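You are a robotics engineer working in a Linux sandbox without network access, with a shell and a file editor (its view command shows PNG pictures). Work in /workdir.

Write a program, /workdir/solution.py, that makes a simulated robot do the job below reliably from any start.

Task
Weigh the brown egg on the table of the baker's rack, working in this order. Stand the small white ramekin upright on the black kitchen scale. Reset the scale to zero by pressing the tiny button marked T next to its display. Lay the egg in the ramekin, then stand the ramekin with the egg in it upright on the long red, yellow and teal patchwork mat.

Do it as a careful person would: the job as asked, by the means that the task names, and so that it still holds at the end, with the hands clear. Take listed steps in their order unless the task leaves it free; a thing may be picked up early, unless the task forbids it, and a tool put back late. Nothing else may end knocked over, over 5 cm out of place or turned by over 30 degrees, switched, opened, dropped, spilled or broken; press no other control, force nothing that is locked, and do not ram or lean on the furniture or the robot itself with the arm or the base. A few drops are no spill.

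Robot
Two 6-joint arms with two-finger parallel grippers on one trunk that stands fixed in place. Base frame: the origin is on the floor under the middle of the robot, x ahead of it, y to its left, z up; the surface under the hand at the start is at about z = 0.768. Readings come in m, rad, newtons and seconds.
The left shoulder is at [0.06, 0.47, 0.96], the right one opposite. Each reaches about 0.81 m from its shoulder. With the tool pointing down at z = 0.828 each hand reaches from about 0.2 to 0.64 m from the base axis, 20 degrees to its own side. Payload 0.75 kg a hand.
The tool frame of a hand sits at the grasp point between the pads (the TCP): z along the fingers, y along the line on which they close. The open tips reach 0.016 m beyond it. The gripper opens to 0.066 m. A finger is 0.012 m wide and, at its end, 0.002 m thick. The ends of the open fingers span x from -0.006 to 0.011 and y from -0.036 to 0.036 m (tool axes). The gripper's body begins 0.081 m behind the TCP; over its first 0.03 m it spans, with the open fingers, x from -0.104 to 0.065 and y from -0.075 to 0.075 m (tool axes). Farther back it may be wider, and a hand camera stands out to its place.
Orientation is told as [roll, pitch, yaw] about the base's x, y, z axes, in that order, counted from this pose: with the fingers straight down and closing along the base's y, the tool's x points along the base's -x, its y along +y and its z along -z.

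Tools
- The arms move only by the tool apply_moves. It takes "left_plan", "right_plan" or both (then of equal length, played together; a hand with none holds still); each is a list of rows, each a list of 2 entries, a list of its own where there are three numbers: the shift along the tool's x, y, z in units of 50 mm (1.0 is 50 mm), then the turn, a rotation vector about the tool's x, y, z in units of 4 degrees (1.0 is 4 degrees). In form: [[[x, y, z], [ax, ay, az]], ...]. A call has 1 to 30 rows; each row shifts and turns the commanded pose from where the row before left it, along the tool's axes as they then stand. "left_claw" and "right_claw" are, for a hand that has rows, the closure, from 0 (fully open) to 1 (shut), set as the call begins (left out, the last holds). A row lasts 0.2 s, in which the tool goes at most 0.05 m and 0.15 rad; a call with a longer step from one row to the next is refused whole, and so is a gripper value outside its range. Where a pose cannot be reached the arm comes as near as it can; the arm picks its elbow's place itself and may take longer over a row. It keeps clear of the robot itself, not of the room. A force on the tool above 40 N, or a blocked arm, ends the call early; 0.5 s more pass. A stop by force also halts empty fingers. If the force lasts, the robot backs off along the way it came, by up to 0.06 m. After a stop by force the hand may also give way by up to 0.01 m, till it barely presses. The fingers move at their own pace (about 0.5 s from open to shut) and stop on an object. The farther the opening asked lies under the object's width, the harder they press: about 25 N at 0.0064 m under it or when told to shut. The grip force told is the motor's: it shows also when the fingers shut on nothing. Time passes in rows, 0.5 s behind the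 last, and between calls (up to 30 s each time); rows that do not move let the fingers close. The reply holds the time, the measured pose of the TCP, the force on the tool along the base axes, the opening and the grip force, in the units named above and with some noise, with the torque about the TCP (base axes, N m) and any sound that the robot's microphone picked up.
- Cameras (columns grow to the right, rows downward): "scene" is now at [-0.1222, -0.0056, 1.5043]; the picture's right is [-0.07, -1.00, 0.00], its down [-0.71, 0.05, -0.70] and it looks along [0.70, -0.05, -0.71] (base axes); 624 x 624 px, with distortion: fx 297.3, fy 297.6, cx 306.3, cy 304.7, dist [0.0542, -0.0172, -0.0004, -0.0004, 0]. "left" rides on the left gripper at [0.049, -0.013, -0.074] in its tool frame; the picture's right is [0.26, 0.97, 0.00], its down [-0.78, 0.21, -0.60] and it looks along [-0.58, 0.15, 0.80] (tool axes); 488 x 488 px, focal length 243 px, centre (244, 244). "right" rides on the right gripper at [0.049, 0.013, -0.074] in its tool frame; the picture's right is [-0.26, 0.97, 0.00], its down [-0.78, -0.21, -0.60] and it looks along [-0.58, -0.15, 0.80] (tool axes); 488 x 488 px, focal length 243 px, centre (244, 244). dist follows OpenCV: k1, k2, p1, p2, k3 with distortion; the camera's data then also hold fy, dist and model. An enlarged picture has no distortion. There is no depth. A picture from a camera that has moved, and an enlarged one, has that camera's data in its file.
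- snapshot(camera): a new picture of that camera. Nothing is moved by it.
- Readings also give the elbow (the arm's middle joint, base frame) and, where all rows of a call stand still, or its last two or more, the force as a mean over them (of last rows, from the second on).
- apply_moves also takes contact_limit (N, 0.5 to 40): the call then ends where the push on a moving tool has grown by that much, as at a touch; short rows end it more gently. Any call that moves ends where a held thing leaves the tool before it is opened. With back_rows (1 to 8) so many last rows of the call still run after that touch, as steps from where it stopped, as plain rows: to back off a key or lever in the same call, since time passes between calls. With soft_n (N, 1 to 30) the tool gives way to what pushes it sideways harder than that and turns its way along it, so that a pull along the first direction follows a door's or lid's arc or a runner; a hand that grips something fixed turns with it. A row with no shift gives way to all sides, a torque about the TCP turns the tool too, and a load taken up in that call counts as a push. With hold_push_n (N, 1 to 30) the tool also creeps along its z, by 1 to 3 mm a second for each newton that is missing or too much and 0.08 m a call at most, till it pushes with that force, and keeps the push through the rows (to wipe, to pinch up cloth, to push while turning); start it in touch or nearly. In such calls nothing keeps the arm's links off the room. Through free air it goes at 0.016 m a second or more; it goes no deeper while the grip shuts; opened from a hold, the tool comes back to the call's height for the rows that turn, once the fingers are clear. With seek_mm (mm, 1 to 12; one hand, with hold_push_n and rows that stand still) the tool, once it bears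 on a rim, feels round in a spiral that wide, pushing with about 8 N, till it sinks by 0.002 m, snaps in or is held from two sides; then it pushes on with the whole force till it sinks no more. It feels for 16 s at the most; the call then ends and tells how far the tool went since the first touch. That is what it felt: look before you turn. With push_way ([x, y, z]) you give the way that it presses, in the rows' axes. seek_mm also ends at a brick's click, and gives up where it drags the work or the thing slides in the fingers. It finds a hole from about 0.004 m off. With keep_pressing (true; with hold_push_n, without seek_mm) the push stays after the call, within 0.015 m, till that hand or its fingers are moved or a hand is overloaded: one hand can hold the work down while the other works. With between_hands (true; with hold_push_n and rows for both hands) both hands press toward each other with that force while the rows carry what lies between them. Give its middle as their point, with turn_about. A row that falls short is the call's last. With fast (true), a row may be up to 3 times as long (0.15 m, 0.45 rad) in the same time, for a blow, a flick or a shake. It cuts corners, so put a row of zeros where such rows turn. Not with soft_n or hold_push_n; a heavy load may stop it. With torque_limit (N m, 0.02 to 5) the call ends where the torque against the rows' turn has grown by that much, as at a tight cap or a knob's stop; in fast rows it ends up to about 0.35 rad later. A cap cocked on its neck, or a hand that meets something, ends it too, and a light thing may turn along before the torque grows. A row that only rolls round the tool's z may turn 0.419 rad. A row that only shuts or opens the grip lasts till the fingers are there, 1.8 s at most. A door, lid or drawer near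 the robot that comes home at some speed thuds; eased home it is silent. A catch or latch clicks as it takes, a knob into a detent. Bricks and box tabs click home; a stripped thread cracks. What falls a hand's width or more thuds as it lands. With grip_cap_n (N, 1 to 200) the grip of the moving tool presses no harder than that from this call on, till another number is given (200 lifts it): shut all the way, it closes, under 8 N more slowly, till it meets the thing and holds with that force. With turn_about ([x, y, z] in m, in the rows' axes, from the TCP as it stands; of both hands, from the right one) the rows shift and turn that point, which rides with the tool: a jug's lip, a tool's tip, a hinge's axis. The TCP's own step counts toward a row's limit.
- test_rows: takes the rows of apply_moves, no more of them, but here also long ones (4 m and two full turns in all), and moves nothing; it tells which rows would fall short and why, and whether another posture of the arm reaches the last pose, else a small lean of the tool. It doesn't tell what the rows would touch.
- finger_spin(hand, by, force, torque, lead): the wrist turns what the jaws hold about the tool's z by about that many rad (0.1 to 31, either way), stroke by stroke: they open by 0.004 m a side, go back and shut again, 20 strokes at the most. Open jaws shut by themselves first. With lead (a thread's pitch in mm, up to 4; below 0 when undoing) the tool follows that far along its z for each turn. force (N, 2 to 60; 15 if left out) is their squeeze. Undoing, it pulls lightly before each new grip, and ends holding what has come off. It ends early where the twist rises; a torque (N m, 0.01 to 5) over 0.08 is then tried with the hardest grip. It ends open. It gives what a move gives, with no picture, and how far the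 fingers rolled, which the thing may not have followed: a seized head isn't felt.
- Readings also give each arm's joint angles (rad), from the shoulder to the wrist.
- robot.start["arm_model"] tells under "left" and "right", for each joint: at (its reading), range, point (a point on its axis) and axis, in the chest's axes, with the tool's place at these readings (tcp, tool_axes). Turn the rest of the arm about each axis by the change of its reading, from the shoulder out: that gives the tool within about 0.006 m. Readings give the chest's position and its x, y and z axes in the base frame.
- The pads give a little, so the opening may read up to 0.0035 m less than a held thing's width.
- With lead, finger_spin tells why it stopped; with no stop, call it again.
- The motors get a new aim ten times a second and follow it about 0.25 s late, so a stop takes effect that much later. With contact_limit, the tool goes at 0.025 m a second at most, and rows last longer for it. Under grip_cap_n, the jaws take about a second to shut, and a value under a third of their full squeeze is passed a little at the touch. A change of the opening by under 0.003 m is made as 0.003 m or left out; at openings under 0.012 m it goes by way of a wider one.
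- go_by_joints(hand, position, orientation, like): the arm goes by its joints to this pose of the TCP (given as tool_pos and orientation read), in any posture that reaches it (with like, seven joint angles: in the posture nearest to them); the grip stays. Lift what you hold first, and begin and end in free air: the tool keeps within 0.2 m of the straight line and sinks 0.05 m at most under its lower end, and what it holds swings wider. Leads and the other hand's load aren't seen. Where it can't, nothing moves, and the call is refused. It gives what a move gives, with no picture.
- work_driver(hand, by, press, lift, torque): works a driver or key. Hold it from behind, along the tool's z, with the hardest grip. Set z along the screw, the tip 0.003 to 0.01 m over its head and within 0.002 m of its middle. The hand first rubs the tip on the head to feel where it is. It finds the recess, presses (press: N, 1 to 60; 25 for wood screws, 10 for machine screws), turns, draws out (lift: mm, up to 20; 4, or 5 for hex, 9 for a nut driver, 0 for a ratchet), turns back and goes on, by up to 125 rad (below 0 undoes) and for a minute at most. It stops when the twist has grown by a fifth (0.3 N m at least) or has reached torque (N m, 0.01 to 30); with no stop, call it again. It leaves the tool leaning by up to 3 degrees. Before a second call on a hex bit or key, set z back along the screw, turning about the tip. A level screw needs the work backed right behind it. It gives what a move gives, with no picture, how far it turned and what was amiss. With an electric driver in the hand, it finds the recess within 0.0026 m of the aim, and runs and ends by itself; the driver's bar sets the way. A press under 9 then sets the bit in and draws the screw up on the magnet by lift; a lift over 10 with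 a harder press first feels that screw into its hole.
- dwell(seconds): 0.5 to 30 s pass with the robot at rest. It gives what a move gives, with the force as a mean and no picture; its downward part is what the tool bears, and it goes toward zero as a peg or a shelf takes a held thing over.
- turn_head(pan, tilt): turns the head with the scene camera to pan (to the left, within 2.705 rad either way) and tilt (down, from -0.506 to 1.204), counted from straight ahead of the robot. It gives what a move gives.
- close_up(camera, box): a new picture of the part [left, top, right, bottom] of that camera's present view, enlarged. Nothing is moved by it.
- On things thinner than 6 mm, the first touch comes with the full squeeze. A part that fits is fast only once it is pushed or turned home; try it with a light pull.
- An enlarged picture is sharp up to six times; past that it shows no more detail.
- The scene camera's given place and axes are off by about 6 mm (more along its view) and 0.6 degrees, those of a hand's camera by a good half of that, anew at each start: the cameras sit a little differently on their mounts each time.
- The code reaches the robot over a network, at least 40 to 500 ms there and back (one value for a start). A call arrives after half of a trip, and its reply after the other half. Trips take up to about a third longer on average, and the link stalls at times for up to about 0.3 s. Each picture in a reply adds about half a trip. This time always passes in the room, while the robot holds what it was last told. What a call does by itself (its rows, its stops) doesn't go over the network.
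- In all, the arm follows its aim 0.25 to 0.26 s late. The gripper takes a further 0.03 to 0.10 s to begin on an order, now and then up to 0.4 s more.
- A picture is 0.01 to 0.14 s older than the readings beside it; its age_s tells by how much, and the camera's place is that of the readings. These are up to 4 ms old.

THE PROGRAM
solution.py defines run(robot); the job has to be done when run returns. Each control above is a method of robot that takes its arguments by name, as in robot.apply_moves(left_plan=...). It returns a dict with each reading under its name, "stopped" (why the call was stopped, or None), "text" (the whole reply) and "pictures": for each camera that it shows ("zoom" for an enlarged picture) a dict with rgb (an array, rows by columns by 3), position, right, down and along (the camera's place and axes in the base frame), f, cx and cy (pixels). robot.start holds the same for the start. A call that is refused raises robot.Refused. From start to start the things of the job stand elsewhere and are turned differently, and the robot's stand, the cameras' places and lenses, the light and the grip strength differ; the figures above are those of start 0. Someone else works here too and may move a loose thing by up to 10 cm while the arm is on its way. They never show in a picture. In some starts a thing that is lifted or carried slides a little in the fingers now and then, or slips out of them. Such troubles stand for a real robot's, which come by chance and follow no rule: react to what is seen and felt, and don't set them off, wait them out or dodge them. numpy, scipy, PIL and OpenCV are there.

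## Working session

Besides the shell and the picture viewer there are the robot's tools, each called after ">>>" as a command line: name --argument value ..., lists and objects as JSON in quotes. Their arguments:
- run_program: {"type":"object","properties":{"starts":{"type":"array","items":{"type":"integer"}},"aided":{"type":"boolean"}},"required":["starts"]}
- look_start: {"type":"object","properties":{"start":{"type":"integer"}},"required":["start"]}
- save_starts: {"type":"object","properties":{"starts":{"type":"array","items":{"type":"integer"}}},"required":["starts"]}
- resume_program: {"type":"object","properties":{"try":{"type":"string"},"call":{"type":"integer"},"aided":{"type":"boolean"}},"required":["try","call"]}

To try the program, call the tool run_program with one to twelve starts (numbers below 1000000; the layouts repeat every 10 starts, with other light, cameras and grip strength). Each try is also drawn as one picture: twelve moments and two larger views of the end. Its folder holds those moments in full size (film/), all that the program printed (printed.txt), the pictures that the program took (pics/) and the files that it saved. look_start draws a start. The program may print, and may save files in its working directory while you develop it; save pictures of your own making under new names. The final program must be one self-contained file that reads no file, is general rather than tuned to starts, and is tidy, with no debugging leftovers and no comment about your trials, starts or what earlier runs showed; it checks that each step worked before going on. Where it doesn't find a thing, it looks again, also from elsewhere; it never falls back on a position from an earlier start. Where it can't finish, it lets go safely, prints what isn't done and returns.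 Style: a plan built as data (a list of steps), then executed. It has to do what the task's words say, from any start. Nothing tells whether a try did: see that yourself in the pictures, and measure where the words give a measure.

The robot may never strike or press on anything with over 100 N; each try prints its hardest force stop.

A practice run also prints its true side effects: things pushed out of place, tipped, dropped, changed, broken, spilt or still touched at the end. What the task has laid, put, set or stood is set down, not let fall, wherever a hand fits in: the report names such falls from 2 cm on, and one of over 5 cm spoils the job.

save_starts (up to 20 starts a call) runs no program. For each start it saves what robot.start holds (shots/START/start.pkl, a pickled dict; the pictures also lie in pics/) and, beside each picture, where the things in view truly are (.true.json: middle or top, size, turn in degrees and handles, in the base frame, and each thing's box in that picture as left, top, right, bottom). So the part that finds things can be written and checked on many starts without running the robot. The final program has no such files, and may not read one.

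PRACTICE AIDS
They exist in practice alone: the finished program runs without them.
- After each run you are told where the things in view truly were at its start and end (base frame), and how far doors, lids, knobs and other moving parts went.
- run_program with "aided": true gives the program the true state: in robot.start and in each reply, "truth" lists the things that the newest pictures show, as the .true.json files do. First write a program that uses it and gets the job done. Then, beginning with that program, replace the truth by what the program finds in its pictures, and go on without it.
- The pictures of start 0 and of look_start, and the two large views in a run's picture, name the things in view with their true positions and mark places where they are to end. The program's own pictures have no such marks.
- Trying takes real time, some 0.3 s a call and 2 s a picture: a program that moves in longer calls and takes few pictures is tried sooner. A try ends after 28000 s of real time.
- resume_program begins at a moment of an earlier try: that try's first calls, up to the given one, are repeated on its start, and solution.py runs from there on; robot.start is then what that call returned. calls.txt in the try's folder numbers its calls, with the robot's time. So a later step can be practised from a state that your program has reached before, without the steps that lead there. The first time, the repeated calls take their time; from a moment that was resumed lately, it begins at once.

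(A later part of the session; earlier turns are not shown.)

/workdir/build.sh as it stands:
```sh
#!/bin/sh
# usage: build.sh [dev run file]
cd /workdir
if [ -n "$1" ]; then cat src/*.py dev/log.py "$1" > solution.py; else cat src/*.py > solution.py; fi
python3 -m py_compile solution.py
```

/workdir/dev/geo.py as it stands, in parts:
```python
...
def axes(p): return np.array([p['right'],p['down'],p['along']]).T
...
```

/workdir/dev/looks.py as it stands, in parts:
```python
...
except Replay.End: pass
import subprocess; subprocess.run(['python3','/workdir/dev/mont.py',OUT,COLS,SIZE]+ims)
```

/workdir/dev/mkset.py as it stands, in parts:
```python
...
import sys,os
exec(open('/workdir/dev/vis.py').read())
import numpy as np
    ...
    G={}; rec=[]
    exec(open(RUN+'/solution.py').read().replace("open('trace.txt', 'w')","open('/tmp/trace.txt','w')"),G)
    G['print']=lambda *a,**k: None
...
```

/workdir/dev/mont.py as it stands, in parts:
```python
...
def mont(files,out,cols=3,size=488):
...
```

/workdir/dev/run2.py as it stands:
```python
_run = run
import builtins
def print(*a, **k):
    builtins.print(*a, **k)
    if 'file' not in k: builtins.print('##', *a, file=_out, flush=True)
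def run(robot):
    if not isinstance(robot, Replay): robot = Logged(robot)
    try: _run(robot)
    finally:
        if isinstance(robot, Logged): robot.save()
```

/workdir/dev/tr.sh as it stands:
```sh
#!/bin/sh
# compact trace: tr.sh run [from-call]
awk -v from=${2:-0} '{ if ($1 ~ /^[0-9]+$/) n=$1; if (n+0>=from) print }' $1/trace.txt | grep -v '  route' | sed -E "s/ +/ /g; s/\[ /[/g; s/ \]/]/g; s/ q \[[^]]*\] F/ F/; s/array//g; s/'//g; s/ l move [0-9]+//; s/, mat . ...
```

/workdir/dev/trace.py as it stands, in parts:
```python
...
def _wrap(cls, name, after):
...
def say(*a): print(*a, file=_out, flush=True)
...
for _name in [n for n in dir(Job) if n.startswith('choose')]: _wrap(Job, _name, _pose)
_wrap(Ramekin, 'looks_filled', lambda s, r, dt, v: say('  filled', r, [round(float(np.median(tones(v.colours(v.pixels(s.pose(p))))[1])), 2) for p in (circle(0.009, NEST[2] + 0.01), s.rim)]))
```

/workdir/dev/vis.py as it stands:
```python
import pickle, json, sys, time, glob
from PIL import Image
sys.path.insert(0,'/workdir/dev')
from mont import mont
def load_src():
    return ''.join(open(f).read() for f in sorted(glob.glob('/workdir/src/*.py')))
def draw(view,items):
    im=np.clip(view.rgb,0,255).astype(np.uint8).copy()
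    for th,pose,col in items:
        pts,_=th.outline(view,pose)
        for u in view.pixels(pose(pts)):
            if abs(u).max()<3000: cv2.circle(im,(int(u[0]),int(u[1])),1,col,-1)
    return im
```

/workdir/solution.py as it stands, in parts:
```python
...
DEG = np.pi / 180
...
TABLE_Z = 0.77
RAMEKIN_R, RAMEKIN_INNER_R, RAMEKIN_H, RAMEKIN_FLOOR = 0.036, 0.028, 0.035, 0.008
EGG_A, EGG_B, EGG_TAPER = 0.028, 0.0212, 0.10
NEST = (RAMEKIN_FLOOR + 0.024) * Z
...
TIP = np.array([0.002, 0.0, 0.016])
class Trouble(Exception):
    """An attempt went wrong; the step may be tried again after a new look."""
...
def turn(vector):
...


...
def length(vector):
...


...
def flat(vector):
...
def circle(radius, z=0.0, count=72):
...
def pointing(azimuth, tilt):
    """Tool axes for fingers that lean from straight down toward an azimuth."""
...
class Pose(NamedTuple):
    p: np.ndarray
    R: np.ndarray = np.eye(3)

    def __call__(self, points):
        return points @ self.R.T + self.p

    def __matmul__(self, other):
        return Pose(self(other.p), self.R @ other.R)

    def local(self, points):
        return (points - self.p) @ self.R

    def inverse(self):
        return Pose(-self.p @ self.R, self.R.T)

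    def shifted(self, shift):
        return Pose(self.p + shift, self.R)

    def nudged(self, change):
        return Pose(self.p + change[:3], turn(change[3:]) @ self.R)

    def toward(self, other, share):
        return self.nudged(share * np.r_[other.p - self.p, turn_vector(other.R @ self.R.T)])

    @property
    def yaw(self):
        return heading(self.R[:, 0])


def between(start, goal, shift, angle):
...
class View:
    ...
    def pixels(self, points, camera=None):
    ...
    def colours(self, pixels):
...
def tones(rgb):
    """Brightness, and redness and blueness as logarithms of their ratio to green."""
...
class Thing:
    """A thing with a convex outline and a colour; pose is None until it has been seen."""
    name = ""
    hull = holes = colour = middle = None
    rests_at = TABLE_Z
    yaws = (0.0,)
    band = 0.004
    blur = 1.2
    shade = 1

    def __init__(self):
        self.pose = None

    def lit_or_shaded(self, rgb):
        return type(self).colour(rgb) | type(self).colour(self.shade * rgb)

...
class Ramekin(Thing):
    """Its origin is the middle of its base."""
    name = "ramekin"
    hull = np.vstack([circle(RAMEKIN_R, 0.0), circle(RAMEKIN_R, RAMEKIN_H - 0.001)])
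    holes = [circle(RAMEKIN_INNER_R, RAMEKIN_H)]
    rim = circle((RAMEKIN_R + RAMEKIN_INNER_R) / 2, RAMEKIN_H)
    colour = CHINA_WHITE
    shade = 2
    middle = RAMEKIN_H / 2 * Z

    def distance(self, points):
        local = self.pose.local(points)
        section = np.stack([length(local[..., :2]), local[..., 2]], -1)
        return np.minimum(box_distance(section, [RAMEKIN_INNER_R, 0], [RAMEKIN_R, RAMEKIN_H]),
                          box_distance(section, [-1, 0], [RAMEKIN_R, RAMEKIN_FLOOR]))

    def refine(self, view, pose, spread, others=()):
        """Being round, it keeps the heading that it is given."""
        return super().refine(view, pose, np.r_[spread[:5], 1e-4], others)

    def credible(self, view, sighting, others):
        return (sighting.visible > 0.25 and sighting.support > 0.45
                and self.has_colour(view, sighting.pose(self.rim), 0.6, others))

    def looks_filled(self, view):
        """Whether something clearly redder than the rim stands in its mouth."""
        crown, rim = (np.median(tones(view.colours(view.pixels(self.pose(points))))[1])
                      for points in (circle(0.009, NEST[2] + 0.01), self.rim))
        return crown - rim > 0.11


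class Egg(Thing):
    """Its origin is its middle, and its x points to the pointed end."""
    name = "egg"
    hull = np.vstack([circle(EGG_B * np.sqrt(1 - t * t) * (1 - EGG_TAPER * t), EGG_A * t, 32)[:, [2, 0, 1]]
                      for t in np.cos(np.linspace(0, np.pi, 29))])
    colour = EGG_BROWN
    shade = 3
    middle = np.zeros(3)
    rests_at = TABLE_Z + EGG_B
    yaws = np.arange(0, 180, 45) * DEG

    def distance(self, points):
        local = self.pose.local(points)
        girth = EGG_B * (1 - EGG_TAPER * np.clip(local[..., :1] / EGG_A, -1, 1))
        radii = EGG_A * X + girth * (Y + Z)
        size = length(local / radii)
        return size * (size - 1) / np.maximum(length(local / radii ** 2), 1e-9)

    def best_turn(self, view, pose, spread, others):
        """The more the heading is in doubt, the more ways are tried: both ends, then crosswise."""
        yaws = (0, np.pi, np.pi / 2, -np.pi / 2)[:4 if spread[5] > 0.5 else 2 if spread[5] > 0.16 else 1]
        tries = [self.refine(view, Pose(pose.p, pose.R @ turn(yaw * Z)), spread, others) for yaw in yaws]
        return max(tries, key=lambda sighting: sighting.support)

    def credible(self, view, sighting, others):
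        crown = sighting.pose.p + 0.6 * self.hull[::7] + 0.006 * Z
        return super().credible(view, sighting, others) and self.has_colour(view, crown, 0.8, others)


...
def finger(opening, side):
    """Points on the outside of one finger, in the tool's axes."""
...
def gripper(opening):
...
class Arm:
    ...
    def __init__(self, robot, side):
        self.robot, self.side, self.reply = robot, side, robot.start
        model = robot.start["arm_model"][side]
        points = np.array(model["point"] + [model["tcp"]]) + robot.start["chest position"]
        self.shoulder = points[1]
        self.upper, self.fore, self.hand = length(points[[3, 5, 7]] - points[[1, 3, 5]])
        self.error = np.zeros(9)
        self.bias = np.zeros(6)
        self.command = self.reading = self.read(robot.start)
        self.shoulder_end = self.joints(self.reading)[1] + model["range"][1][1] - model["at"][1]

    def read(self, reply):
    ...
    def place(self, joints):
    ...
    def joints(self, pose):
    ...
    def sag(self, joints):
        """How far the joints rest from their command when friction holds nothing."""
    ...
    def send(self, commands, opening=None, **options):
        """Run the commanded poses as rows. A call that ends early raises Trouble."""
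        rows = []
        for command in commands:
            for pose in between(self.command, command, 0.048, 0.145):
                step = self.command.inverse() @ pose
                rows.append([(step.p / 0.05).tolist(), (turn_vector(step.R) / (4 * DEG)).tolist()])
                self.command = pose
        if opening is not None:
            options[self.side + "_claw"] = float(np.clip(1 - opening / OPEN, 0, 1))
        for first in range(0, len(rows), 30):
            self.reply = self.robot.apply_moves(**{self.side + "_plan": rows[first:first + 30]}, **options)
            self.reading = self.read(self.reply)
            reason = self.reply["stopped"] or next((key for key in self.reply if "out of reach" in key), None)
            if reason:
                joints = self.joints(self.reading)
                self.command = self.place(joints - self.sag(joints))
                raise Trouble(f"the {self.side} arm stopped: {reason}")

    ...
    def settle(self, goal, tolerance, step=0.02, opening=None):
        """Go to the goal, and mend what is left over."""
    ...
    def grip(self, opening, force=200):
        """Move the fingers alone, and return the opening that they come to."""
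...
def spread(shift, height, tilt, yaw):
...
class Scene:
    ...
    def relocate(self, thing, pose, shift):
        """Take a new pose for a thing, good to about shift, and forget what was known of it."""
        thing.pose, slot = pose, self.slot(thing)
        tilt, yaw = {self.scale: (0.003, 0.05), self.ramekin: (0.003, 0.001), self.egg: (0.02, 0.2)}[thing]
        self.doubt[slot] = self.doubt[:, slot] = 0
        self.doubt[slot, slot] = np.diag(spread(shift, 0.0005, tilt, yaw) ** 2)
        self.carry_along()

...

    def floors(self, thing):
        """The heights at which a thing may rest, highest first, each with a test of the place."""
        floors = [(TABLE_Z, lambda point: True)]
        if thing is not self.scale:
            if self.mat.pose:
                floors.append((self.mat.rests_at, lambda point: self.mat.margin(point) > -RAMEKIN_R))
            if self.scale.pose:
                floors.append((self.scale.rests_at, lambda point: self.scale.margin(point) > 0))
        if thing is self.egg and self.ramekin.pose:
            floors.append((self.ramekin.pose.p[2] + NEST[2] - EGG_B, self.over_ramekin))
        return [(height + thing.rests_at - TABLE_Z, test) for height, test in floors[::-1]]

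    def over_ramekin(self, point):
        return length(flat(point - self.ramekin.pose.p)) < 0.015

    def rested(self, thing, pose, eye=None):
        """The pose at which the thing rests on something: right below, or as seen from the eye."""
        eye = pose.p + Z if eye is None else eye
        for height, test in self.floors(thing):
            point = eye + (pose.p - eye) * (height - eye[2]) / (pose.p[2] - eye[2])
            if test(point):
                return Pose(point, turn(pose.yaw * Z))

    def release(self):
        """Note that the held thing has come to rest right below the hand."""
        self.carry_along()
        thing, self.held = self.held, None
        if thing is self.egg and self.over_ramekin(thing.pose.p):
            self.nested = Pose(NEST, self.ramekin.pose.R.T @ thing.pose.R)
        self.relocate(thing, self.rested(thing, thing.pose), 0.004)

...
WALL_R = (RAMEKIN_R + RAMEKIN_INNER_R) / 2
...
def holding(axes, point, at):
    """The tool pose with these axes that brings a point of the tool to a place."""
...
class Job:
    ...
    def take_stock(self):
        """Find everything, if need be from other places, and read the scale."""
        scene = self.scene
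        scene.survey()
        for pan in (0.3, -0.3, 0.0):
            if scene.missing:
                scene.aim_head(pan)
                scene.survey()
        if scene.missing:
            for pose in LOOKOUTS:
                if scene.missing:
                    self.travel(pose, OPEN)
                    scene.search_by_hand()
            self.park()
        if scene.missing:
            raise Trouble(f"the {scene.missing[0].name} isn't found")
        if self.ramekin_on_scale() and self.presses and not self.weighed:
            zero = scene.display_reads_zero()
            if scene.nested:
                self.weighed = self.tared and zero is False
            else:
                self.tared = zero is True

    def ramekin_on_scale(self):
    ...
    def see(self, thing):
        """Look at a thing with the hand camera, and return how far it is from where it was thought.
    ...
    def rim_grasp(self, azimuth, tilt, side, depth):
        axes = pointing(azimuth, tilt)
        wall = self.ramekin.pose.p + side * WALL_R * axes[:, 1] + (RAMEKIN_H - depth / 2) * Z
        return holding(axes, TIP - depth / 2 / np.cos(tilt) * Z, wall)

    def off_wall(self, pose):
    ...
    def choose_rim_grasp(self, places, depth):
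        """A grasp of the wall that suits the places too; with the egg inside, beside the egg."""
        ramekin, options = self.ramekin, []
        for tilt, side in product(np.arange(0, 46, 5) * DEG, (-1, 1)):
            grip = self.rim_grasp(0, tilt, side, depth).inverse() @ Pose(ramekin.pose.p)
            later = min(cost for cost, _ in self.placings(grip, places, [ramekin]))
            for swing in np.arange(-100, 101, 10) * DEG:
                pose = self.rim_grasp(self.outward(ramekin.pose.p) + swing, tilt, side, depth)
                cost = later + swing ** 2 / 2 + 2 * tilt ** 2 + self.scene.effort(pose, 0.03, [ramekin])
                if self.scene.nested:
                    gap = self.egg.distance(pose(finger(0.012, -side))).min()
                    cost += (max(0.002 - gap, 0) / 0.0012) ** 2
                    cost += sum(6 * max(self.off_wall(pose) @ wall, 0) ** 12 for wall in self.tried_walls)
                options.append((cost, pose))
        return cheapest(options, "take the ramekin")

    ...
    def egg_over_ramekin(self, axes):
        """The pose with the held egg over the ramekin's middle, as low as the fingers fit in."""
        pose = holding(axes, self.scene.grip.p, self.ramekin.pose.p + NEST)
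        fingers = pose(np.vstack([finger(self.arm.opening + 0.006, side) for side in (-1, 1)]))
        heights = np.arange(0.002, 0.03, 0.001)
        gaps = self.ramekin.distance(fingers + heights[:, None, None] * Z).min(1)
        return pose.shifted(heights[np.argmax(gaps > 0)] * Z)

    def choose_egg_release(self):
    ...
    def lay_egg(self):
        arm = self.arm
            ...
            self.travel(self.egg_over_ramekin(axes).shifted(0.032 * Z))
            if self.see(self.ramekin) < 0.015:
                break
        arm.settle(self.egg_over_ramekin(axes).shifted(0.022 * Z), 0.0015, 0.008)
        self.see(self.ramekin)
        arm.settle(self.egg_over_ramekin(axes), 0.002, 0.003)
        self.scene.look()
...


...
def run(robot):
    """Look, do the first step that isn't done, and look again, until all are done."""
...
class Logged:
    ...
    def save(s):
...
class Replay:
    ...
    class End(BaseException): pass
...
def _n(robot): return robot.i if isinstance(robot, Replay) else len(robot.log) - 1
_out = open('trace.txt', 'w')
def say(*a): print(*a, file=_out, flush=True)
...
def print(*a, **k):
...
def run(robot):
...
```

```bash
cd /workdir; cat > dev/sub.py <<'E'
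def sub(f,a,b):
    f='/workdir/src/'+[n for n in __import__('os').listdir('/workdir/src') if n.startswith(str(f))][0]
    s=open(f).read(); assert s.count(a)==1,(f,a,s.count(a)); open(f,'w').write(s.replace(a,b))
E
python3 - <<'E'
exec(open('dev/sub.py').read())
sub(1,'''
    @property
    def levelled(self):
        return Pose(self.p, turn(self.yaw * Z))
''','')
sub(3,'''                joints = self.joints(self.reading)
                self.command = self.place(joints - self.sag(joints))
''','''                self.command = self.reading
''')
sub(4,'''        tilt, yaw = {self.scale: (0.003, 0.05), self.ramekin: (0.003, 0.001), self.egg: (0.02, 0.2)}[thing]
        self.doubt[slot] = self.doubt[:, slot] = 0
        self.doubt[slot, slot] = np.diag(spread(shift, 0.0005, tilt, yaw) ** 2)
''','''        height, tilt = (0.0005, 0.003) if thing.lies_level(pose) else (0.0015, 0.1)
        self.doubt[slot] = self.doubt[:, slot] = 0
        self.doubt[slot, slot] = np.diag(spread(shift, height, tilt, thing.yaw_spread) ** 2)
        if thing is self.egg and self.over_ramekin(pose.p):
            self.nested = Pose(NEST, self.ramekin.pose.R.T @ pose.R)
''')
sub(4,'''    def floors(self, thing):
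        """The heights at which a thing may rest, highest first, each with a test of the place."""
        floors''','''    def floors(self, thing, pose):
        """The heights at which a thing may rest, highest first, each with a test of the place."""
        if thing is self.ramekin and not thing.lies_level(pose):
            return [(TABLE_Z + RAMEKIN_R * np.sin(pose.lean), lambda point: True)]
        floors''')
sub(4,'''        return length(flat(point - self.ramekin.pose.p)) < 0.015
''','''        return self.ramekin.pose and length(flat(point - self.ramekin.pose(NEST))) < 0.015
''')
sub(4,'''        for height, test in self.floors(thing):''','''        for height, test in self.floors(thing, pose):''')
sub(4,'''                return Pose(point, turn(pose.yaw * Z))''','''                return Pose(point, turn(pose.yaw * Z) if thing.lies_level(pose) else pose.R)''')
sub(4,'''        if thing is self.egg and self.over_ramekin(thing.pose.p):
            self.nested = Pose(NEST, self.ramekin.pose.R.T @ thing.pose.R)
        self.relocate(thing, self.rested''','''        self.relocate(thing, self.rested''')
sub(4,'''floors.append((self.ramekin.pose.p[2] + NEST[2] - EGG_B, self.over_ramekin))''','''floors.append((self.ramekin.pose(NEST)[2] - EGG_B, self.over_ramekin))''')
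sub(2,'''    yaws = (0.0,)
''','''    yaws = (0.0,)
    yaw_spread = 0.05
''')
sub(2,'''    def lit_or_shaded(self, rgb):''','''    def lies_level(self, pose):
        return True

    def lit_or_shaded(self, rgb):''')
sub(2,'''    middle = RAMEKIN_H / 2 * Z

''','''    middle = RAMEKIN_H / 2 * Z
    yaw_spread = 0.001

    def lies_level(self, pose):
        return pose.lean < 8 * DEG

''')
sub(2,'''    yaws = np.arange(0, 180, 45) * DEG

''','''    yaws = np.arange(0, 180, 45) * DEG
    yaw_spread = 0.2

    def lies_level(self, pose):
        return False

''')
sub(5,'''        axes = pointing(azimuth, tilt)
        wall = self.ramekin.pose.p + side * WALL_R * axes[:, 1] + (RAMEKIN_H - depth / 2) * Z
        return holding(axes, TIP - depth / 2 / np.cos(tilt) * Z, wall)
''','''        axes = pointing(azimuth - self.ramekin.pose.yaw, tilt)
        wall = side * WALL_R * axes[:, 1] + (RAMEKIN_H - depth / 2) * Z
        return self.ramekin.pose @ holding(axes, TIP - depth / 2 / np.cos(tilt) * Z, wall)
''')
sub(5,'''.inverse() @ Pose(ramekin.pose.p)''','''.inverse() @ ramekin.pose''')
sub(5,'''        """The pose with the held egg over the ramekin's middle, as low as the fingers fit in."""
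        pose = holding(axes, self.scene.grip.p, self.ramekin.pose.p + NEST)
        fingers = pose(np.vstack([finger(self.arm.opening + 0.006, side) for side in (-1, 1)]))
        heights = np.arange(0.002, 0.03, 0.001)
        gaps = self.ramekin.distance(fingers + heights[:, None, None] * Z).min(1)
        return pose.shifted(heights[np.argmax(gaps > 0)] * Z)
''','''        """The pose with the held egg in the ramekin's mouth and the fingertips just above the rim.

        Opened inside the ramekin, the fingers would wedge.
        """
        pose = holding(axes, self.scene.grip.p, self.ramekin.pose(NEST))
        lowest = pose(gripper(self.arm.opening))[:, 2].min()
        return pose.shifted((self.ramekin.pose.p[2] + RAMEKIN_H - lowest) * Z)
''')
sub(5,'''self.weighed = self.tared and zero is False''','''self.weighed = self.tared and zero is not True''')
sub(5,'''        self.see(self.ramekin)
        arm.settle(self.egg_over_ramekin(axes), 0.002, 0.003)
''','''        self.see(self.ramekin)
        if not self.ramekin_on_scale():
            raise Trouble("the ramekin has left the scale")
        arm.settle(self.egg_over_ramekin(axes), 0.002, 0.003)
''')
E
cat > t.py <<'E'
exec(open('/workdir/dev/vis.py').read())
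import numpy as np
np.set_printoptions(suppress=True,linewidth=200,precision=2)
ims=[]
for RUN in ['runs/011_start0','runs/012_start4','runs/012_start9','runs/012_start6','runs/011_start6']:
    G={}
    exec(open(RUN+'/solution.py').read().replace("open('trace.txt', 'w')","open('/tmp/trace.txt','w')"),G)
    G['print']=lambda *a,**k: None
    R=G['Ramekin']; 
    if not hasattr(R,'looks_filled'): continue
    f=R.looks_filled; n=[0]
    def lf(s,v):
        r=f(s,v); tones=G['tones']; circle=G['circle']
        disc=np.vstack([circle(q,0.042,24) for q in (.004,.008,.012,.016)])
        b,red,blue=tones(v.colours(v.pixels(s.pose(disc)))); b2,red2,blue2=tones(v.colours(v.pixels(s.pose(s.rim))))
        print(RUN,r,np.percentile(red,[25,50,75,90])-np.median(red2),np.median(blue2)-np.percentile(blue,[50,25]),np.median(b).round(),np.median(b2).round())
        n[0]+=1
        if n[0]>=6: raise G['Replay'].End()
        return r
    R.looks_filled=lf
    try: G['run'](G['Replay'](RUN))
    except G['Replay'].End as e: pass
E
python3 t.py
```

```text
runs/012_start4 False [0.1 0.1 0.1 0.1] [0.1 0.1] 175.0 254.0
runs/012_start4 False [0.1 0.1 0.1 0.1] [0.1 0.1] 161.0 253.0
runs/012_start4 False [0.1 0.1 0.1 0.1] [0.1 0.1] 160.0 252.0
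runs/012_start4 True [0.1 0.1 0.2 0.2] [0.1 0.1] 214.0 235.0
runs/012_start4 False [0.1 0.1 0.2 0.2] [0.1 0.1] 220.0 236.0
runs/012_start4 False [0.1 0.1 0.1 0.2] [0.1 0.1] 219.0 235.0
runs/012_start9 False [0. 0. 0. 0.] [0.1 0.1] 176.0 254.0
runs/012_start9 False [0. 0. 0. 0.] [0.  0.1] 158.0 252.0
runs/012_start9 False [0. 0. 0. 0.] [0. 0.] 158.0 251.0
runs/012_start9 True [0.1 0.2 0.2 0.2] [0.  0.1] 16.0 57.0
runs/012_start9 True [0.1 0.1 0.2 0.2] [0.  0.1] 19.0 57.0
runs/012_start9 True [0.1 0.1 0.2 0.2] [0.1 0.1] 17.0 52.0
runs/012_start6 False [0. 0. 0. 0.] [0.  0.1] 118.0 186.0
runs/012_start6 False [0. 0. 0. 0.] [0. 0.] 101.0 166.0
runs/012_start6 False [0. 0. 0. 0.] [0. 0.] 101.0 165.0
runs/012_start6 False [0. 0. 0. 0.] [0. 0.] 101.0 166.0
runs/012_start6 False [0. 0. 0. 0.] [0. 0.] 100.0 166.0
runs/012_start6 False [0. 0. 0. 0.] [0. 0.] 100.0 167.0
```

```bash
cd /workdir; cat > t.py <<'E'
exec(open('/workdir/dev/vis.py').read())
import numpy as np
ims=[]
for RUN in ['runs/012_start4','runs/012_start6']:
    G={}
    exec(open(RUN+'/solution.py').read().replace("open('trace.txt', 'w')","open('/tmp/trace.txt','w')"),G)
    np.set_printoptions(suppress=True,linewidth=200,precision=3)
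    G['print']=lambda *a,**k: None
    R=G['Ramekin']; 
    f=R.looks_filled; n=[0]
    def lf(s,v):
        r=f(s,v); tones=G['tones']; circle=G['circle']
        disc=np.vstack([circle(q,0.042,24) for q in (.004,.008,.012,.016)])
        b,red,blue=tones(v.colours(v.pixels(s.pose(disc)))); b2,red2,blue2=tones(v.colours(v.pixels(s.pose(s.rim))))
        near=s.pose(circle(.036,.017)); near=near[(near-s.pose.p)@G['unit'](G['flat'](v.camera.p-s.pose.p))>.02]
        b3,red3,blue3=tones(v.colours(v.pixels(near)))
        print(RUN,r,np.percentile(red,[25,50,75,90]),np.median(red2).round(3),np.median(red3).round(3),np.percentile(blue,[50,25]),np.median(blue3).round(3),np.median(b).round(),np.median(b2).round(),np.median(b3).round())
        n[0]+=1
        im=np.clip(v.rgb,0,255).astype(np.uint8).copy(); c=v.pixels(s.pose.p+[0,0,.025]).astype(int)
        fn=f'/tmp/f{len(ims)}.png'; Image.fromarray(im[c[1]-90:c[1]+90,c[0]-90:c[0]+90]).save(fn); ims.append(fn)
        if n[0]>=(5 if '4' in RUN else 1): raise G['Replay'].End()
        return r
    R.looks_filled=lf
    try: G['run'](G['Replay'](RUN))
    except G['Replay'].End as e: pass
import subprocess; subprocess.run(['python3','/workdir/dev/mont.py','/tmp/m.png','3','300']+ims)
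E
python3 t.py
```

```text
runs/012_start4 False [0.051 0.055 0.06  0.063] 0.0 0.059 [-0.093 -0.098] -0.084 175.0 254.0 185.0
runs/012_start4 False [0.052 0.056 0.061 0.066] 0.001 0.053 [-0.097 -0.102] -0.079 161.0 253.0 169.0
runs/012_start4 False [0.053 0.057 0.062 0.065] 0.002 0.052 [-0.095 -0.101] -0.08 160.0 252.0 170.0
runs/012_start4 True [0.161 0.183 0.222 0.239] 0.043 0.054 [-0.186 -0.197] -0.079 214.0 235.0 171.0
runs/012_start4 False [0.118 0.138 0.19  0.224] 0.038 0.056 [-0.179 -0.195] -0.088 220.0 236.0 198.0
runs/012_start6 False [0.023 0.027 0.035 0.039] 0.005 0.041 [-0.064 -0.09 ] -0.077 118.0 186.0 123.0
```

View /tmp/m.png

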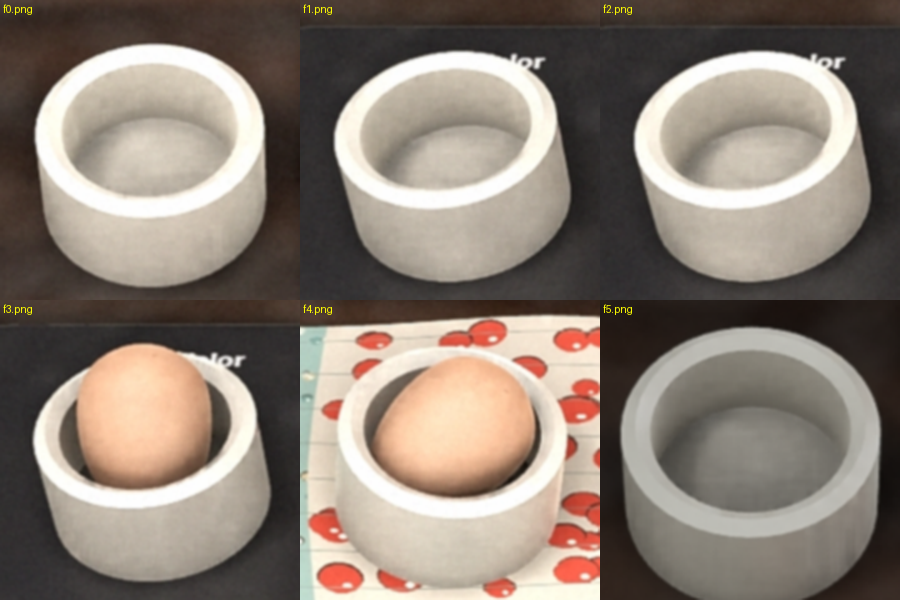

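```bash
cd /workdir; python3 - <<'E'
exec(open('dev/sub.py').read())
sub(2,'''        """Whether something clearly redder than the rim stands in its mouth."""
        crown, rim = (np.median(tones(view.colours(view.pixels(self.pose(points))))[1])
                      for points in (circle(0.009, NEST[2] + 0.01), self.rim))
        return crown - rim > 0.11
''','''        """Whether something clearly redder than the near wall stands in its mouth."""
        crown = np.vstack([circle(radius, NEST[2] + 0.01) for radius in (0.006, 0.011, 0.016)])
        wall = circle(RAMEKIN_R, RAMEKIN_H / 2)
        wall = wall[np.argsort(length(self.pose(wall) - view.camera.p))[:20]]
        crown, wall = (tones(view.colours(view.pixels(self.pose(points))))[1] for points in (crown, wall))
        return np.percentile(crown, 75) - np.median(wall) > 0.065
''')
s=open('dev/trace.py').read()
i=s.index("_wrap(Ramekin, 'looks_filled'")
s=s[:i]+'''def _filled(s, r, dt, view):
    crown = np.vstack([circle(radius, NEST[2] + 0.01) for radius in (0.006, 0.011, 0.016)])
    wall = circle(RAMEKIN_R, RAMEKIN_H / 2)
    wall = wall[np.argsort(length(s.pose(wall) - view.camera.p))[:20]]
    crown, wall = (tones(view.colours(view.pixels(s.pose(points))))[1] for points in (crown, wall))
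    say('  filled', r, round(float(np.percentile(crown, 75) - np.median(wall)), 3))
_wrap(Ramekin, 'looks_filled', _filled)
'''
open('dev/trace.py','w').write(s)
E
cat dev/trace.py dev/run2.py > dev/cur.py; ./build.sh dev/cur.py
cat > dev/replay.py <<'E'
import sys
exec(open('/workdir/solution.py').read().replace("open('trace.txt', 'w')","open('/tmp/trace.txt','w')"))
try: run(Replay(sys.argv[1]))
except Replay.End as e: print('end',e)
E
python3 dev/replay.py runs/012_start6; cp /tmp/trace.txt /tmp/a/trace.txt 2>/dev/null || (mkdir -p /tmp/a; cp /tmp/trace.txt /tmp/a/); dev/tr.sh /tmp/a 19 | head -20;  python3 dev/replay.py runs/012_start4; dev/tr.sh /tmp 40
```

```text
Next: stand the ramekin on the scale
Trouble: the left arm stopped: stopped in row 8 (left hand): the held thing left the tool; the commanded pose is now the measured one
Next: stand the ramekin on the scale
end 32 apply_moves
19 look 0.0s [ramekin [382.4 9.1 784.3] y0 t0] e [-0.1 0.1 0. 0.6 -0.8 0.1] [-2.2 -2.6 -1.2] (([8.6, 29.2, 33.3]), np.float64(18.3))
## Trouble: the left arm stopped: stopped in row 8 (left hand): the held thing left the tool; the commanded pose is now the measured one
21 grip (0, 200) 0.0 26.1
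22 [425. 71.1 836.1] miss [0. -0.1 0.1] F [-0.8, -0.1, -0.9] w 0.0149
23 [425. 71.1 866.1] miss [-0.3 -0.2 -3.9] F [0.4, -0.2, -2.3] w 0.0149
24 [250. 330. 990.] miss [0.6 -0.4 0.4] F [1.0, -1.6, 3.5] w 0.0149
 filled False 0.011
28 survey 1.3s [scale [388.3 158.8 788.] y-0 t0, ramekin [430.8 54.9 781.4] y-0 t18, egg [657.4 4.4 791.2] y-147 t0
## Next: stand the ramekin on the scale
 choose 0.5s az -69 tilt 8 q [-0.94, 1.0, 0.96, 0.12, 1.1, 0.21]
29 [392.5 33.9 882.7] miss [11.9 5.2 -7.4] F [-1.0, 1.9, -1.5] w 0.0655
30 look 0.1s [ramekin [430.5 55.2 781.5] y-0 t19] e [-0.1 0.2 0.1 0.6 -0.9 0.1] [-1.4 -3.2 -1.5] 
 choose 0.4s az -69 tilt 8 q [-0.94, 1.01, 0.95, 0.11, 1.12, 0.22]
31 [400.4 33.7 840.5] miss [-149.1 295.5 149.4] F [-3.1, 3.1, -1.5] w 0.0655
## end 32 apply_moves
Next: stand the ramekin on the scale
Next: reset the scale to zero
Next: lay the egg in the ramekin
end 75 apply_moves
40 [459.2 145.5 795.9] miss [0.8 -0.5 6.8] F [-7.7, 6.6, 5.4] w 0.0
41 [459.2 145.5 831.9] miss [0.1 -0.1 -1.7] F [-0.1, 1.9, -1.3] w 0.0
42 [250. 330. 990.] miss [-0.1 -0.5 0.2] F [-3.2, 3.3, -1.0] w 0.0
 filled False 0.008
45 survey 2.0s [scale [455.5 203.8 788.] y0 t0, ramekin [567.4 203.4 788.] y0 t0, egg [628.8 36.8 791.2] y-166 t0
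46 zero? True
## Next: lay the egg in the ramekin
 choose 0.6s az -68 tilt 45 q [-0.53, 1.26, 0.69, -0.78, 0.66, 1.15]
48 [612.7 77. 857.4] miss [1.7 1.3 -1.6] F [5.8, -2.3, -0.1] w 0.0659
49 look 0.0s [egg [625. 40.9 791.6] y-156 t2] e [-0.1 0.3 0.1 1. 0.4 -0.2] [26.6 -10.6 -1.1] 
 choose 0.6s az -66 tilt 45 q [-0.53, 1.2, 0.8, -0.82, 0.6, 1.18]
50 [623. 45.5 824.4] miss [-1. 0.6 -1.2] F [-2.7, 0.0, -1.3] w 0.0659
51 look 0.0s [egg [625. 39.9 791.7] y-156 t3] e [0. 0.3 0.1 0.5 0.5 -0.1] [26.7 -9.7 -1.] 
52 [623.1 44.4 799.4] miss [2. -0.1 0.2] F [8.2, -2.6, -1.8] w 0.0659
53 look 0.0s [egg [624.8 40.5 791.5] y-159 t6] e [0. 0.1 0.1 1.1 0.7 0.] [26.7 -10.4 -1.2] 
54 grip (0, 10) 0.0547 8.5
55 [624.7 43.8 814.5] miss [-0.8 0.6 -7.] F [9.1, -5.2, -3.2] w 0.0547
56 [624.7 43.8 814.5] miss [-0.8 1. -3.2] F [4.4, -3.5, -4.0] w 0.0547
57 look 0.0s [egg [623.3 41.4 802.2] y-157 t6] e [0. 0.1 0.1 1.1 0.7 0.] [26.7 -10.4 -1.2] (([5.1, -0.5, 9.5]), np.float64(-2.0))
 choose 0.3s az -120 tilt 30 q [-0.63, 1.06, 0.95, -0.6, 1.03, 1.76]
58 [487.6 50.4 814.] miss [0.5 -0.6 -0.8] F [-1.8, 2.4, -3.4] w 0.0547
59 [487.6 50.4 800.] miss [1.1 -0.8 2.] F [13.2, -8.5, -1.9] w 0.0547
60 [488.6 49.6 802.] miss [-0.3 0.1 0.3] F [4.6, -3.4, -2.9] w 0.0655
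61 [488.6 49.6 832.] miss [0.4 -0.3 2.1] F [2.1, -2.1, -1.0] w 0.0655
 choose 0.6s az -31 tilt 5 q [-0.8, 1.11, 0.78, 0.01, 1.15, -0.28]
62 [485.7 51.2 875.1] miss [-0.9 0. 1.] F [-4.8, 5.6, -2.3] w 0.0655
63 look 0.1s [ramekin [568.7 201.5 788.] y-0 t0, egg [487.3 50.5 791.9] y138 t19] e [0.1 0.3 0.1 1.5 0.7 -0.9] [26.5 -11.2 -1.9] 
 choose 0.7s az -42 tilt 5 q [-0.8, 1.09, 0.8, -0.02, 1.14, -0.05]
64 [488.2 49.7 826.1] miss [-0.4 -0.8 1.1] F [7.1, -6.8, -0.3] w 0.0655
65 look 0.1s [egg [486.8 50.4 791.7] y137 t19] e [0.2 0.2 0.1 1.2 0.8 -0.7] [27.3 -11. -1.6] 
66 [487.7 49.6 800.9] miss [1.9 0.2 -0.1] F [5.9, -3.9, -1.2] w 0.0655
67 look 0.1s [egg [486.2 50.6 791.6] y137 t19] e [0.3 0.1 0.1 1. 1.2 -0.6] [28.2 -11.4 -1.3] 
68 grip (0, 10) 0.0407 8.3
69 [489.1 49.9 815.9] miss [-0.3 0.1 -1.9] F [-8.0, 7.8, -3.9] w 0.0407
70 look 0.0s [egg [486.2 50.8 803.1] y136 t21] e [0.3 0.1 0.1 1. 1.2 -0.6] [28.2 -11.4 -1.3] (([3.3, -0.2, 11.1]), np.float64(-4.8))
 choose 0.0s az 2 tilt 40 q [-0.65, 0.75, 1.54, 1.01, 0.47, -1.51]
71 [563.5 201.7 871.7] miss [-0.4 -0.8 -2.9] F [-2.5, 2.5, -2.4] w 0.0407
72 look 0.2s [egg [566.9 200.4 858.3] y-179 t46, ramekin [566.6 202.4 787.9] y-0 t0] e [0.2 0.3 0.3 -0.2 1.5 -0.6] [30.4 -12.5 2.2] (([3.1, -0.2, 11.3]), np.float64(-4.6))
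73 [561.7 202.4 861.7] miss [-1. 0. -7.7] F [1.8, -1.1, -4.7] w 0.0407
74 [561.7 202.4 861.7] miss [-0. 0.3 -3.6] F [2.1, 0.0, -1.4] w 0.0407
## end 75 apply_moves
```

>>> run_program --starts '[41,43,45,46,49]' --aided true

```text
start 41: the program ran to its end; ended at 167 s after 89 calls; force stops 0; side effects: none; picture: runs/013_start41/film.png
truly, at the start (base frame, m): ramekin middle [0.36, 0.022, 0.787], turned 90.0 degrees; kitchen scale pan top [0.488, 0.16, 0.788], turned -90.0 degrees; kitchen scale tare button middle [0.384, 0.105, 0.789], slid to -0.0 (shut 0.0, open 0.002); hen egg middle [0.486, -0.009, 0.791], turned -14.0 degrees; quilted table mat middle [0.431, -0.283, 0.773], its own corners [[0.502, -0.524, 0.773], [0.501, -0.048, 0.773], [0.363, -0.042, 0.773], [0.364, -0.519, 0.773]], 100% lying open; bread box door middle [0.564, -0.265, 0.882], turned to -0.0 degrees (shut 0.0, open 92.0); kitchen scale middle [0.47, 0.16, 0.779], turned -90.0 degrees; blue canning jar middle [0.615, -0.3, 1.181], turned 90.0 degrees; bread box middle [0.689, -0.265, 0.884], turned -90.0 degrees; mug middle [0.752, -0.145, 1.172], turned 165.0 degrees; mug middle [0.754, -0.311, 1.172], turned 150.0 degrees
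truly, at the end (base frame, m): ramekin middle [0.425, -0.11, 0.793], turned 147.0 degrees; kitchen scale pan top [0.488, 0.16, 0.788], turned -90.0 degrees; kitchen scale tare button middle [0.384, 0.105, 0.789], slid to -0.0 (shut 0.0, open 0.002); hen egg middle [0.426, -0.111, 0.807], turned 7.0 degrees; quilted table mat middle [0.431, -0.283, 0.773], its own corners [[0.502, -0.524, 0.773], [0.501, -0.048, 0.773], [0.363, -0.042, 0.773], [0.364, -0.519, 0.773]], 100% lying open; kitchen scale middle [0.47, 0.16, 0.779], turned -90.0 degrees; microwave stop button middle [0.501, 0.611, 1.068], slid to -0.0 (shut 0.0, open 0.002); bread box door middle [0.564, -0.265, 0.882], turned to -0.0 degrees (shut 0.0, open 92.0); microwave start button middle [0.539, 0.583, 1.068], slid to -0.0 (shut 0.0, open 0.002); microwave timer dial middle [0.513, 0.586, 1.15], turned to 0.0 degrees (shut 0.0, open 270.0); blue canning jar middle [0.615, -0.3, 1.181], turned 90.0 degrees; microwave door middle [0.334, 0.747, 1.152], turned to 0.0 degrees (shut 0.0, open 100.0)
truly, parts that move: kitchen scale tare button slides from 0 (shut) to 2 (open) mm: -0 at the start, -0 to 2 on the way, -0 at the end; bread box door turns from 0 (shut) to 92 (open) degrees: -0 at the start, -0 to -0 on the way, -0 at the end; microwave start button slides from 0 (shut) to 2 (open) mm: -0 at the start, -0 to -0 on the way, -0 at the end; microwave stop button slides from 0 (shut) to 2 (open) mm: -0 at the start, -0 to -0 on the way, -0 at the end; microwave timer dial turns from 0 (shut) to 270 (open) degrees: 0 at the start, 0 to 0 on the way, 0 at the end; microwave door turns from 0 (shut) to 100 (open) degrees: 0 at the start, 0 to 0 on the way, 0 at the end
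Next: stand the ramekin on the scale
Next: reset the scale to zero
Next: lay the egg in the ramekin
Next: stand the ramekin with the egg on the mat
All steps are done.

start 43: the program ran to its end; ended at 250 s after 131 calls; force stops 0; side effects: none; picture: runs/013_start43/film.png
truly, at the start (base frame, m): ramekin middle [0.408, 0.065, 0.787], turned 20.0 degrees; kitchen scale pan top [0.488, 0.21, 0.788], turned -90.0 degrees; kitchen scale tare button middle [0.384, 0.155, 0.789], slid to -0.0 (shut 0.0, open 0.002); hen egg middle [0.568, 0.052, 0.791], turned -59.0 degrees; quilted table mat middle [0.431, -0.233, 0.773], its own corners [[0.502, -0.474, 0.773], [0.501, 0.002, 0.773], [0.363, 0.008, 0.773], [0.364, -0.469, 0.773]], 100% lying open; kitchen scale middle [0.47, 0.21, 0.779], turned -90.0 degrees; bread box door middle [0.564, -0.215, 0.882], turned to -0.0 degrees (shut 0.0, open 92.0); blue canning jar middle [0.615, -0.25, 1.181], turned 90.0 degrees
truly, at the end (base frame, m): ramekin middle [0.427, -0.059, 0.793], turned 61.0 degrees; kitchen scale pan top [0.488, 0.21, 0.788], turned -90.0 degrees; hen egg middle [0.428, -0.06, 0.806], turned 13.0 degrees; quilted table mat middle [0.431, -0.233, 0.773], its own corners [[0.502, -0.474, 0.773], [0.501, 0.002, 0.773], [0.363, 0.008, 0.773], [0.364, -0.469, 0.773]], 100% lying open; kitchen scale middle [0.47, 0.21, 0.779], turned -90.0 degrees; bread box door middle [0.564, -0.215, 0.882], turned to -0.0 degrees (shut 0.0, open 92.0); microwave stop button middle [0.501, 0.661, 1.068], slid to -0.0 (shut 0.0, open 0.002); microwave start button middle [0.539, 0.633, 1.068], slid to -0.0 (shut 0.0, open 0.002); blue canning jar middle [0.615, -0.25, 1.181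], turned 90.0 degrees; microwave timer dial middle [0.513, 0.636, 1.15], turned to 0.0 degrees (shut 0.0, open 270.0)
truly, parts that move: kitchen scale tare button slides from 0 (shut) to 2 (open) mm: -0 at the start, -0 to 2 on the way, -0 at the end; bread box door turns from 0 (shut) to 92 (open) degrees: -0 at the start, -0 to -0 on the way, -0 at the end; microwave stop button slides from 0 (shut) to 2 (open) mm: -0 at the start, -0 to -0 on the way, -0 at the end; microwave start button slides from 0 (shut) to 2 (open) mm: -0 at the start, -0 to -0 on the way, -0 at the end; microwave timer dial turns from 0 (shut) to 270 (open) degrees: 0 at the start, 0 to 0 on the way, 0 at the end
Next: stand the ramekin on the scale
Trouble: the left arm stopped: stopped in row 7 (left hand): the held thing left the tool; the commanded pose is now the measured one
Next: stand the ramekin on the scale
Next: reset the scale to zero
Next: lay the egg in the ramekin
Next: stand the ramekin with the egg on the mat
Next: lay the egg in the ramekin
Trouble: the egg isn't where it was
Next: lay the egg in the ramekin
Trouble: the egg isn't where it was
Next: lay the egg in the ramekin
Trouble: the egg isn't where it was
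All steps are done.

start 45: the program ran to its end; ended at 197 s after 116 calls; force stops 0; side effects: none; picture: runs/013_start45/film.png
truly, at the start (base frame, m): ramekin middle [0.358, 0.011, 0.787], turned -65.0 degrees; kitchen scale pan top [0.438, 0.16, 0.788], turned -90.0 degrees; kitchen scale tare button middle [0.334, 0.105, 0.789], slid to -0.0 (shut 0.0, open 0.002); hen egg middle [0.6, 0.011, 0.791], turned -33.0 degrees; quilted table mat middle [0.381, -0.283, 0.773], its own corners [[0.452, -0.524, 0.773], [0.451, -0.048, 0.773], [0.313, -0.042, 0.773], [0.314, -0.519, 0.773]], 100% lying open; kitchen scale middle [0.42, 0.16, 0.779], turned -90.0 degrees; bread box door middle [0.514, -0.265, 0.882], turned to -0.0 degrees (shut 0.0, open 92.0); blue canning jar middle [0.565, -0.3, 1.181], turned 90.0 degrees; bread box middle [0.639, -0.265, 0.884], turned -90.0 degrees; mug middle [0.702, -0.145, 1.172], turned 165.0 degrees; mug middle [0.702, 0.185, 1.172], turned -165.0 degrees; mug middle [0.701, 0.02, 1.172], turned 180.0 degrees
truly, at the end (base frame, m): ramekin middle [0.442, 0.162, 0.805], turned -40.0 degrees; kitchen scale pan top [0.438, 0.16, 0.788], turned -90.0 degrees; kitchen scale tare button middle [0.334, 0.105, 0.789], slid to -0.0 (shut 0.0, open 0.002); hen egg middle [0.442, 0.16, 0.82], turned -18.0 degrees; quilted table mat middle [0.381, -0.283, 0.773], its own corners [[0.452, -0.524, 0.773], [0.451, -0.048, 0.773], [0.313, -0.042, 0.773], [0.314, -0.519, 0.773]], 100% lying open; kitchen scale middle [0.42, 0.16, 0.779], turned -90.0 degrees; bread box door middle [0.514, -0.265, 0.882], turned to -0.0 degrees (shut 0.0, open 92.0); microwave stop button middle [0.451, 0.611,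 1.068], slid to -0.0 (shut 0.0, open 0.002); microwave start button middle [0.489, 0.583, 1.068], slid to -0.0 (shut 0.0, open 0.002); blue canning jar middle [0.565, -0.3, 1.181], turned 90.0 degrees; microwave timer dial middle [0.463, 0.586, 1.15], turned to 0.0 degrees (shut 0.0, open 270.0); air fryer timer dial middle [0.328, 0.732, 0.815], turned to 0.0 degrees (shut 0.0, open 240.0); microwave door middle [0.284, 0.747, 1.152], turned to 0.0 degrees (shut 0.0, open 100.0)
truly, parts that move: kitchen scale tare button slides from 0 (shut) to 2 (open) mm: -0 at the start, -0 to 2 on the way, -0 at the end; bread box door turns from 0 (shut) to 92 (open) degrees: -0 at the start, -0 to -0 on the way, -0 at the end; microwave stop button slides from 0 (shut) to 2 (open) mm: -0 at the start, -0 to -0 on the way, -0 at the end; microwave start button slides from 0 (shut) to 2 (open) mm: -0 at the start, -0 to -0 on the way, -0 at the end; microwave timer dial turns from 0 (shut) to 270 (open) degrees: 0 at the start, 0 to 0 on the way, 0 at the end; air fryer timer dial turns from 0 (shut) to 240 (open) degrees: 0 at the start, 0 to 0 on the way, 0 at the end; microwave door turns from 0 (shut) to 100 (open) degrees: 0 at the start, 0 to 0 on the way, 0 at the end
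Next: stand the ramekin on the scale
Next: reset the scale to zero
Next: lay the egg in the ramekin
Next: stand the ramekin with the egg on the mat
Trouble: there is no free way
Next: stand the ramekin with the egg on the mat
Trouble: there is no free way
Next: stand the ramekin with the egg on the mat
Trouble: there is no free way
Next: stand the ramekin with the egg on the mat
Trouble: there is no free way
Next: stand the ramekin with the egg on the mat
Trouble: there is no free way
Next: stand the ramekin with the egg on the mat
Trouble: there is no free way
Next: stand the ramekin with the egg on the mat
Trouble: there is no free way
Next: stand the ramekin with the egg on the mat
Trouble: there is no free way
Next: stand the ramekin with the egg on the mat
Trouble: there is no free way
Next: stand the ramekin with the egg on the mat
Trouble: there is no free way
Not done: stand the ramekin with the egg on the mat

start 46: the program ran to its end; ended at 234 s after 101 calls; force stops 0; side effects: none; picture: runs/013_start46/film.png
truly, at the start (base frame, m): ramekin middle [0.38, 0.01, 0.787], turned 90.0 degrees; kitchen scale pan top [0.488, 0.16, 0.788], turned -90.0 degrees; kitchen scale tare button middle [0.384, 0.105, 0.789], slid to -0.0 (shut 0.0, open 0.002); hen egg middle [0.653, 0.009, 0.791], turned -153.0 degrees; quilted table mat middle [0.431, -0.283, 0.773], its own corners [[0.502, -0.524, 0.773], [0.501, -0.048, 0.773], [0.363, -0.042, 0.773], [0.364, -0.519, 0.773]], 100% lying open; kitchen scale middle [0.47, 0.16, 0.779], turned -90.0 degrees; bread box door middle [0.564, -0.265, 0.882], turned to -0.0 degrees (shut 0.0, open 92.0); blue canning jar middle [0.615, -0.3, 1.181], turned 90.0 degrees
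truly, at the end (base frame, m): ramekin middle [0.38, 0.01, 0.787], turned 90.0 degrees; kitchen scale pan top [0.488, 0.16, 0.788], turned -90.0 degrees; kitchen scale tare button middle [0.384, 0.105, 0.789], slid to -0.0 (shut 0.0, open 0.002); hen egg middle [0.653, 0.009, 0.791], turned -153.0 degrees; quilted table mat middle [0.431, -0.283, 0.773], its own corners [[0.502, -0.524, 0.773], [0.501, -0.048, 0.773], [0.363, -0.042, 0.773], [0.364, -0.519, 0.773]], 100% lying open; kitchen scale middle [0.47, 0.16, 0.779], turned -90.0 degrees; bread box door middle [0.564, -0.265, 0.882], turned to -0.0 degrees (shut 0.0, open 92.0); microwave stop button middle [0.501, 0.611, 1.068], slid to -0.0 (shut 0.0, open 0.002); microwave start button middle [0.539, 0.583, 1.068], slid to -0.0 (shut 0.0, open 0.002); microwave timer dial middle [0.513, 0.586, 1.15], turned to 0.0 degrees (shut 0.0, open 270.0); blue canning jar middle [0.615, -0.3, 1.181], turned 90.0 degrees
truly, parts that move: kitchen scale tare button slides from 0 (shut) to 2 (open) mm: -0 at the start, -0 to -0 on the way, -0 at the end; bread box door turns from 0 (shut) to 92 (open) degrees: -0 at the start, -0 to -0 on the way, -0 at the end; microwave stop button slides from 0 (shut) to 2 (open) mm: -0 at the start, -0 to -0 on the way, -0 at the end; microwave start button slides from 0 (shut) to 2 (open) mm: -0 at the start, -0 to -0 on the way, -0 at the end; microwave timer dial turns from 0 (shut) to 270 (open) degrees: 0 at the start, 0 to 0 on the way, 0 at the end
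Next: stand the ramekin on the scale
Trouble: the ramekin isn't where it was
Next: stand the ramekin on the scale
Trouble: the ramekin isn't where it was
Next: stand the ramekin on the scale
Trouble: the ramekin isn't where it was
Next: stand the ramekin on the scale
Trouble: the ramekin isn't where it was
Next: stand the ramekin on the scale
Trouble: the ramekin isn't where it was
Next: stand the ramekin on the scale
Trouble: the ramekin isn't where it was
Next: stand the ramekin on the scale
Trouble: the ramekin isn't where it was
Next: stand the ramekin on the scale
Trouble: the ramekin isn't where it was
Next: stand the ramekin on the scale
Trouble: the ramekin isn't where it was
Next: stand the ramekin on the scale
Trouble: the ramekin isn't where it was
Next: stand the ramekin on the scale
Trouble: the ramekin isn't where it was
Next: stand the ramekin on the scale
Trouble: the ramekin isn't where it was
Next: stand the ramekin on the scale
Trouble: the ramekin isn't where it was
Not done: stand the ramekin on the scale; reset the scale to zero; lay the egg in the ramekin; stand the ramekin with the egg on the mat

start 49: the program ran to its end; ended at 190 s after 104 calls; force stops 0; side effects: none; picture: runs/013_start49/film.png
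truly, at the start (base frame, m): ramekin middle [0.413, 0.073, 0.787], turned 7.0 degrees; kitchen scale pan top [0.538, 0.21, 0.788], turned -90.0 degrees; kitchen scale tare button middle [0.434, 0.155, 0.789], slid to -0.0 (shut 0.0, open 0.002); hen egg middle [0.69, 0.09, 0.791], turned -98.0 degrees; quilted table mat middle [0.481, -0.233, 0.773], its own corners [[0.552, -0.474, 0.773], [0.551, 0.002, 0.773], [0.413, 0.008, 0.773], [0.414, -0.469, 0.773]], 100% lying open; bread box door middle [0.614, -0.215, 0.882], turned to -0.0 degrees (shut 0.0, open 92.0); kitchen scale middle [0.52, 0.21, 0.779], turned -90.0 degrees; blue canning jar middle [0.665, -0.25, 1.181], turned 90.0 degrees
truly, at the end (base frame, m): ramekin middle [0.475, -0.067, 0.793], turned 66.0 degrees; kitchen scale pan top [0.538, 0.21, 0.788], turned -90.0 degrees; kitchen scale tare button middle [0.434, 0.155, 0.789], slid to -0.0 (shut 0.0, open 0.002); hen egg middle [0.475, -0.068, 0.806], turned -3.0 degrees; quilted table mat middle [0.481, -0.233, 0.773], its own corners [[0.552, -0.474, 0.773], [0.551, 0.002, 0.773], [0.413, 0.007, 0.773], [0.414, -0.469, 0.773]], 100% lying open; kitchen scale middle [0.52, 0.21, 0.779], turned -90.0 degrees; bread box door middle [0.614, -0.215, 0.882], turned to -0.0 degrees (shut 0.0, open 92.0)
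truly, parts that move: kitchen scale tare button slides from 0 (shut) to 2 (open) mm: -0 at the start, -0 to 2 on the way, -0 at the end; bread box door turns from 0 (shut) to 92 (open) degrees: -0 at the start, -0 to -0 on the way, -0 at the end; microwave start button slides from 0 (shut) to 2 (open) mm: -0 at the start, -0 to -0 on the way, -0 at the end; microwave stop button slides from 0 (shut) to 2 (open) mm: -0 at the start, -0 to -0 on the way, -0 at the end
Next: stand the ramekin on the scale
Next: reset the scale to zero
Next: lay the egg in the ramekin
Next: stand the ramekin with the egg on the mat
All steps are done.
```

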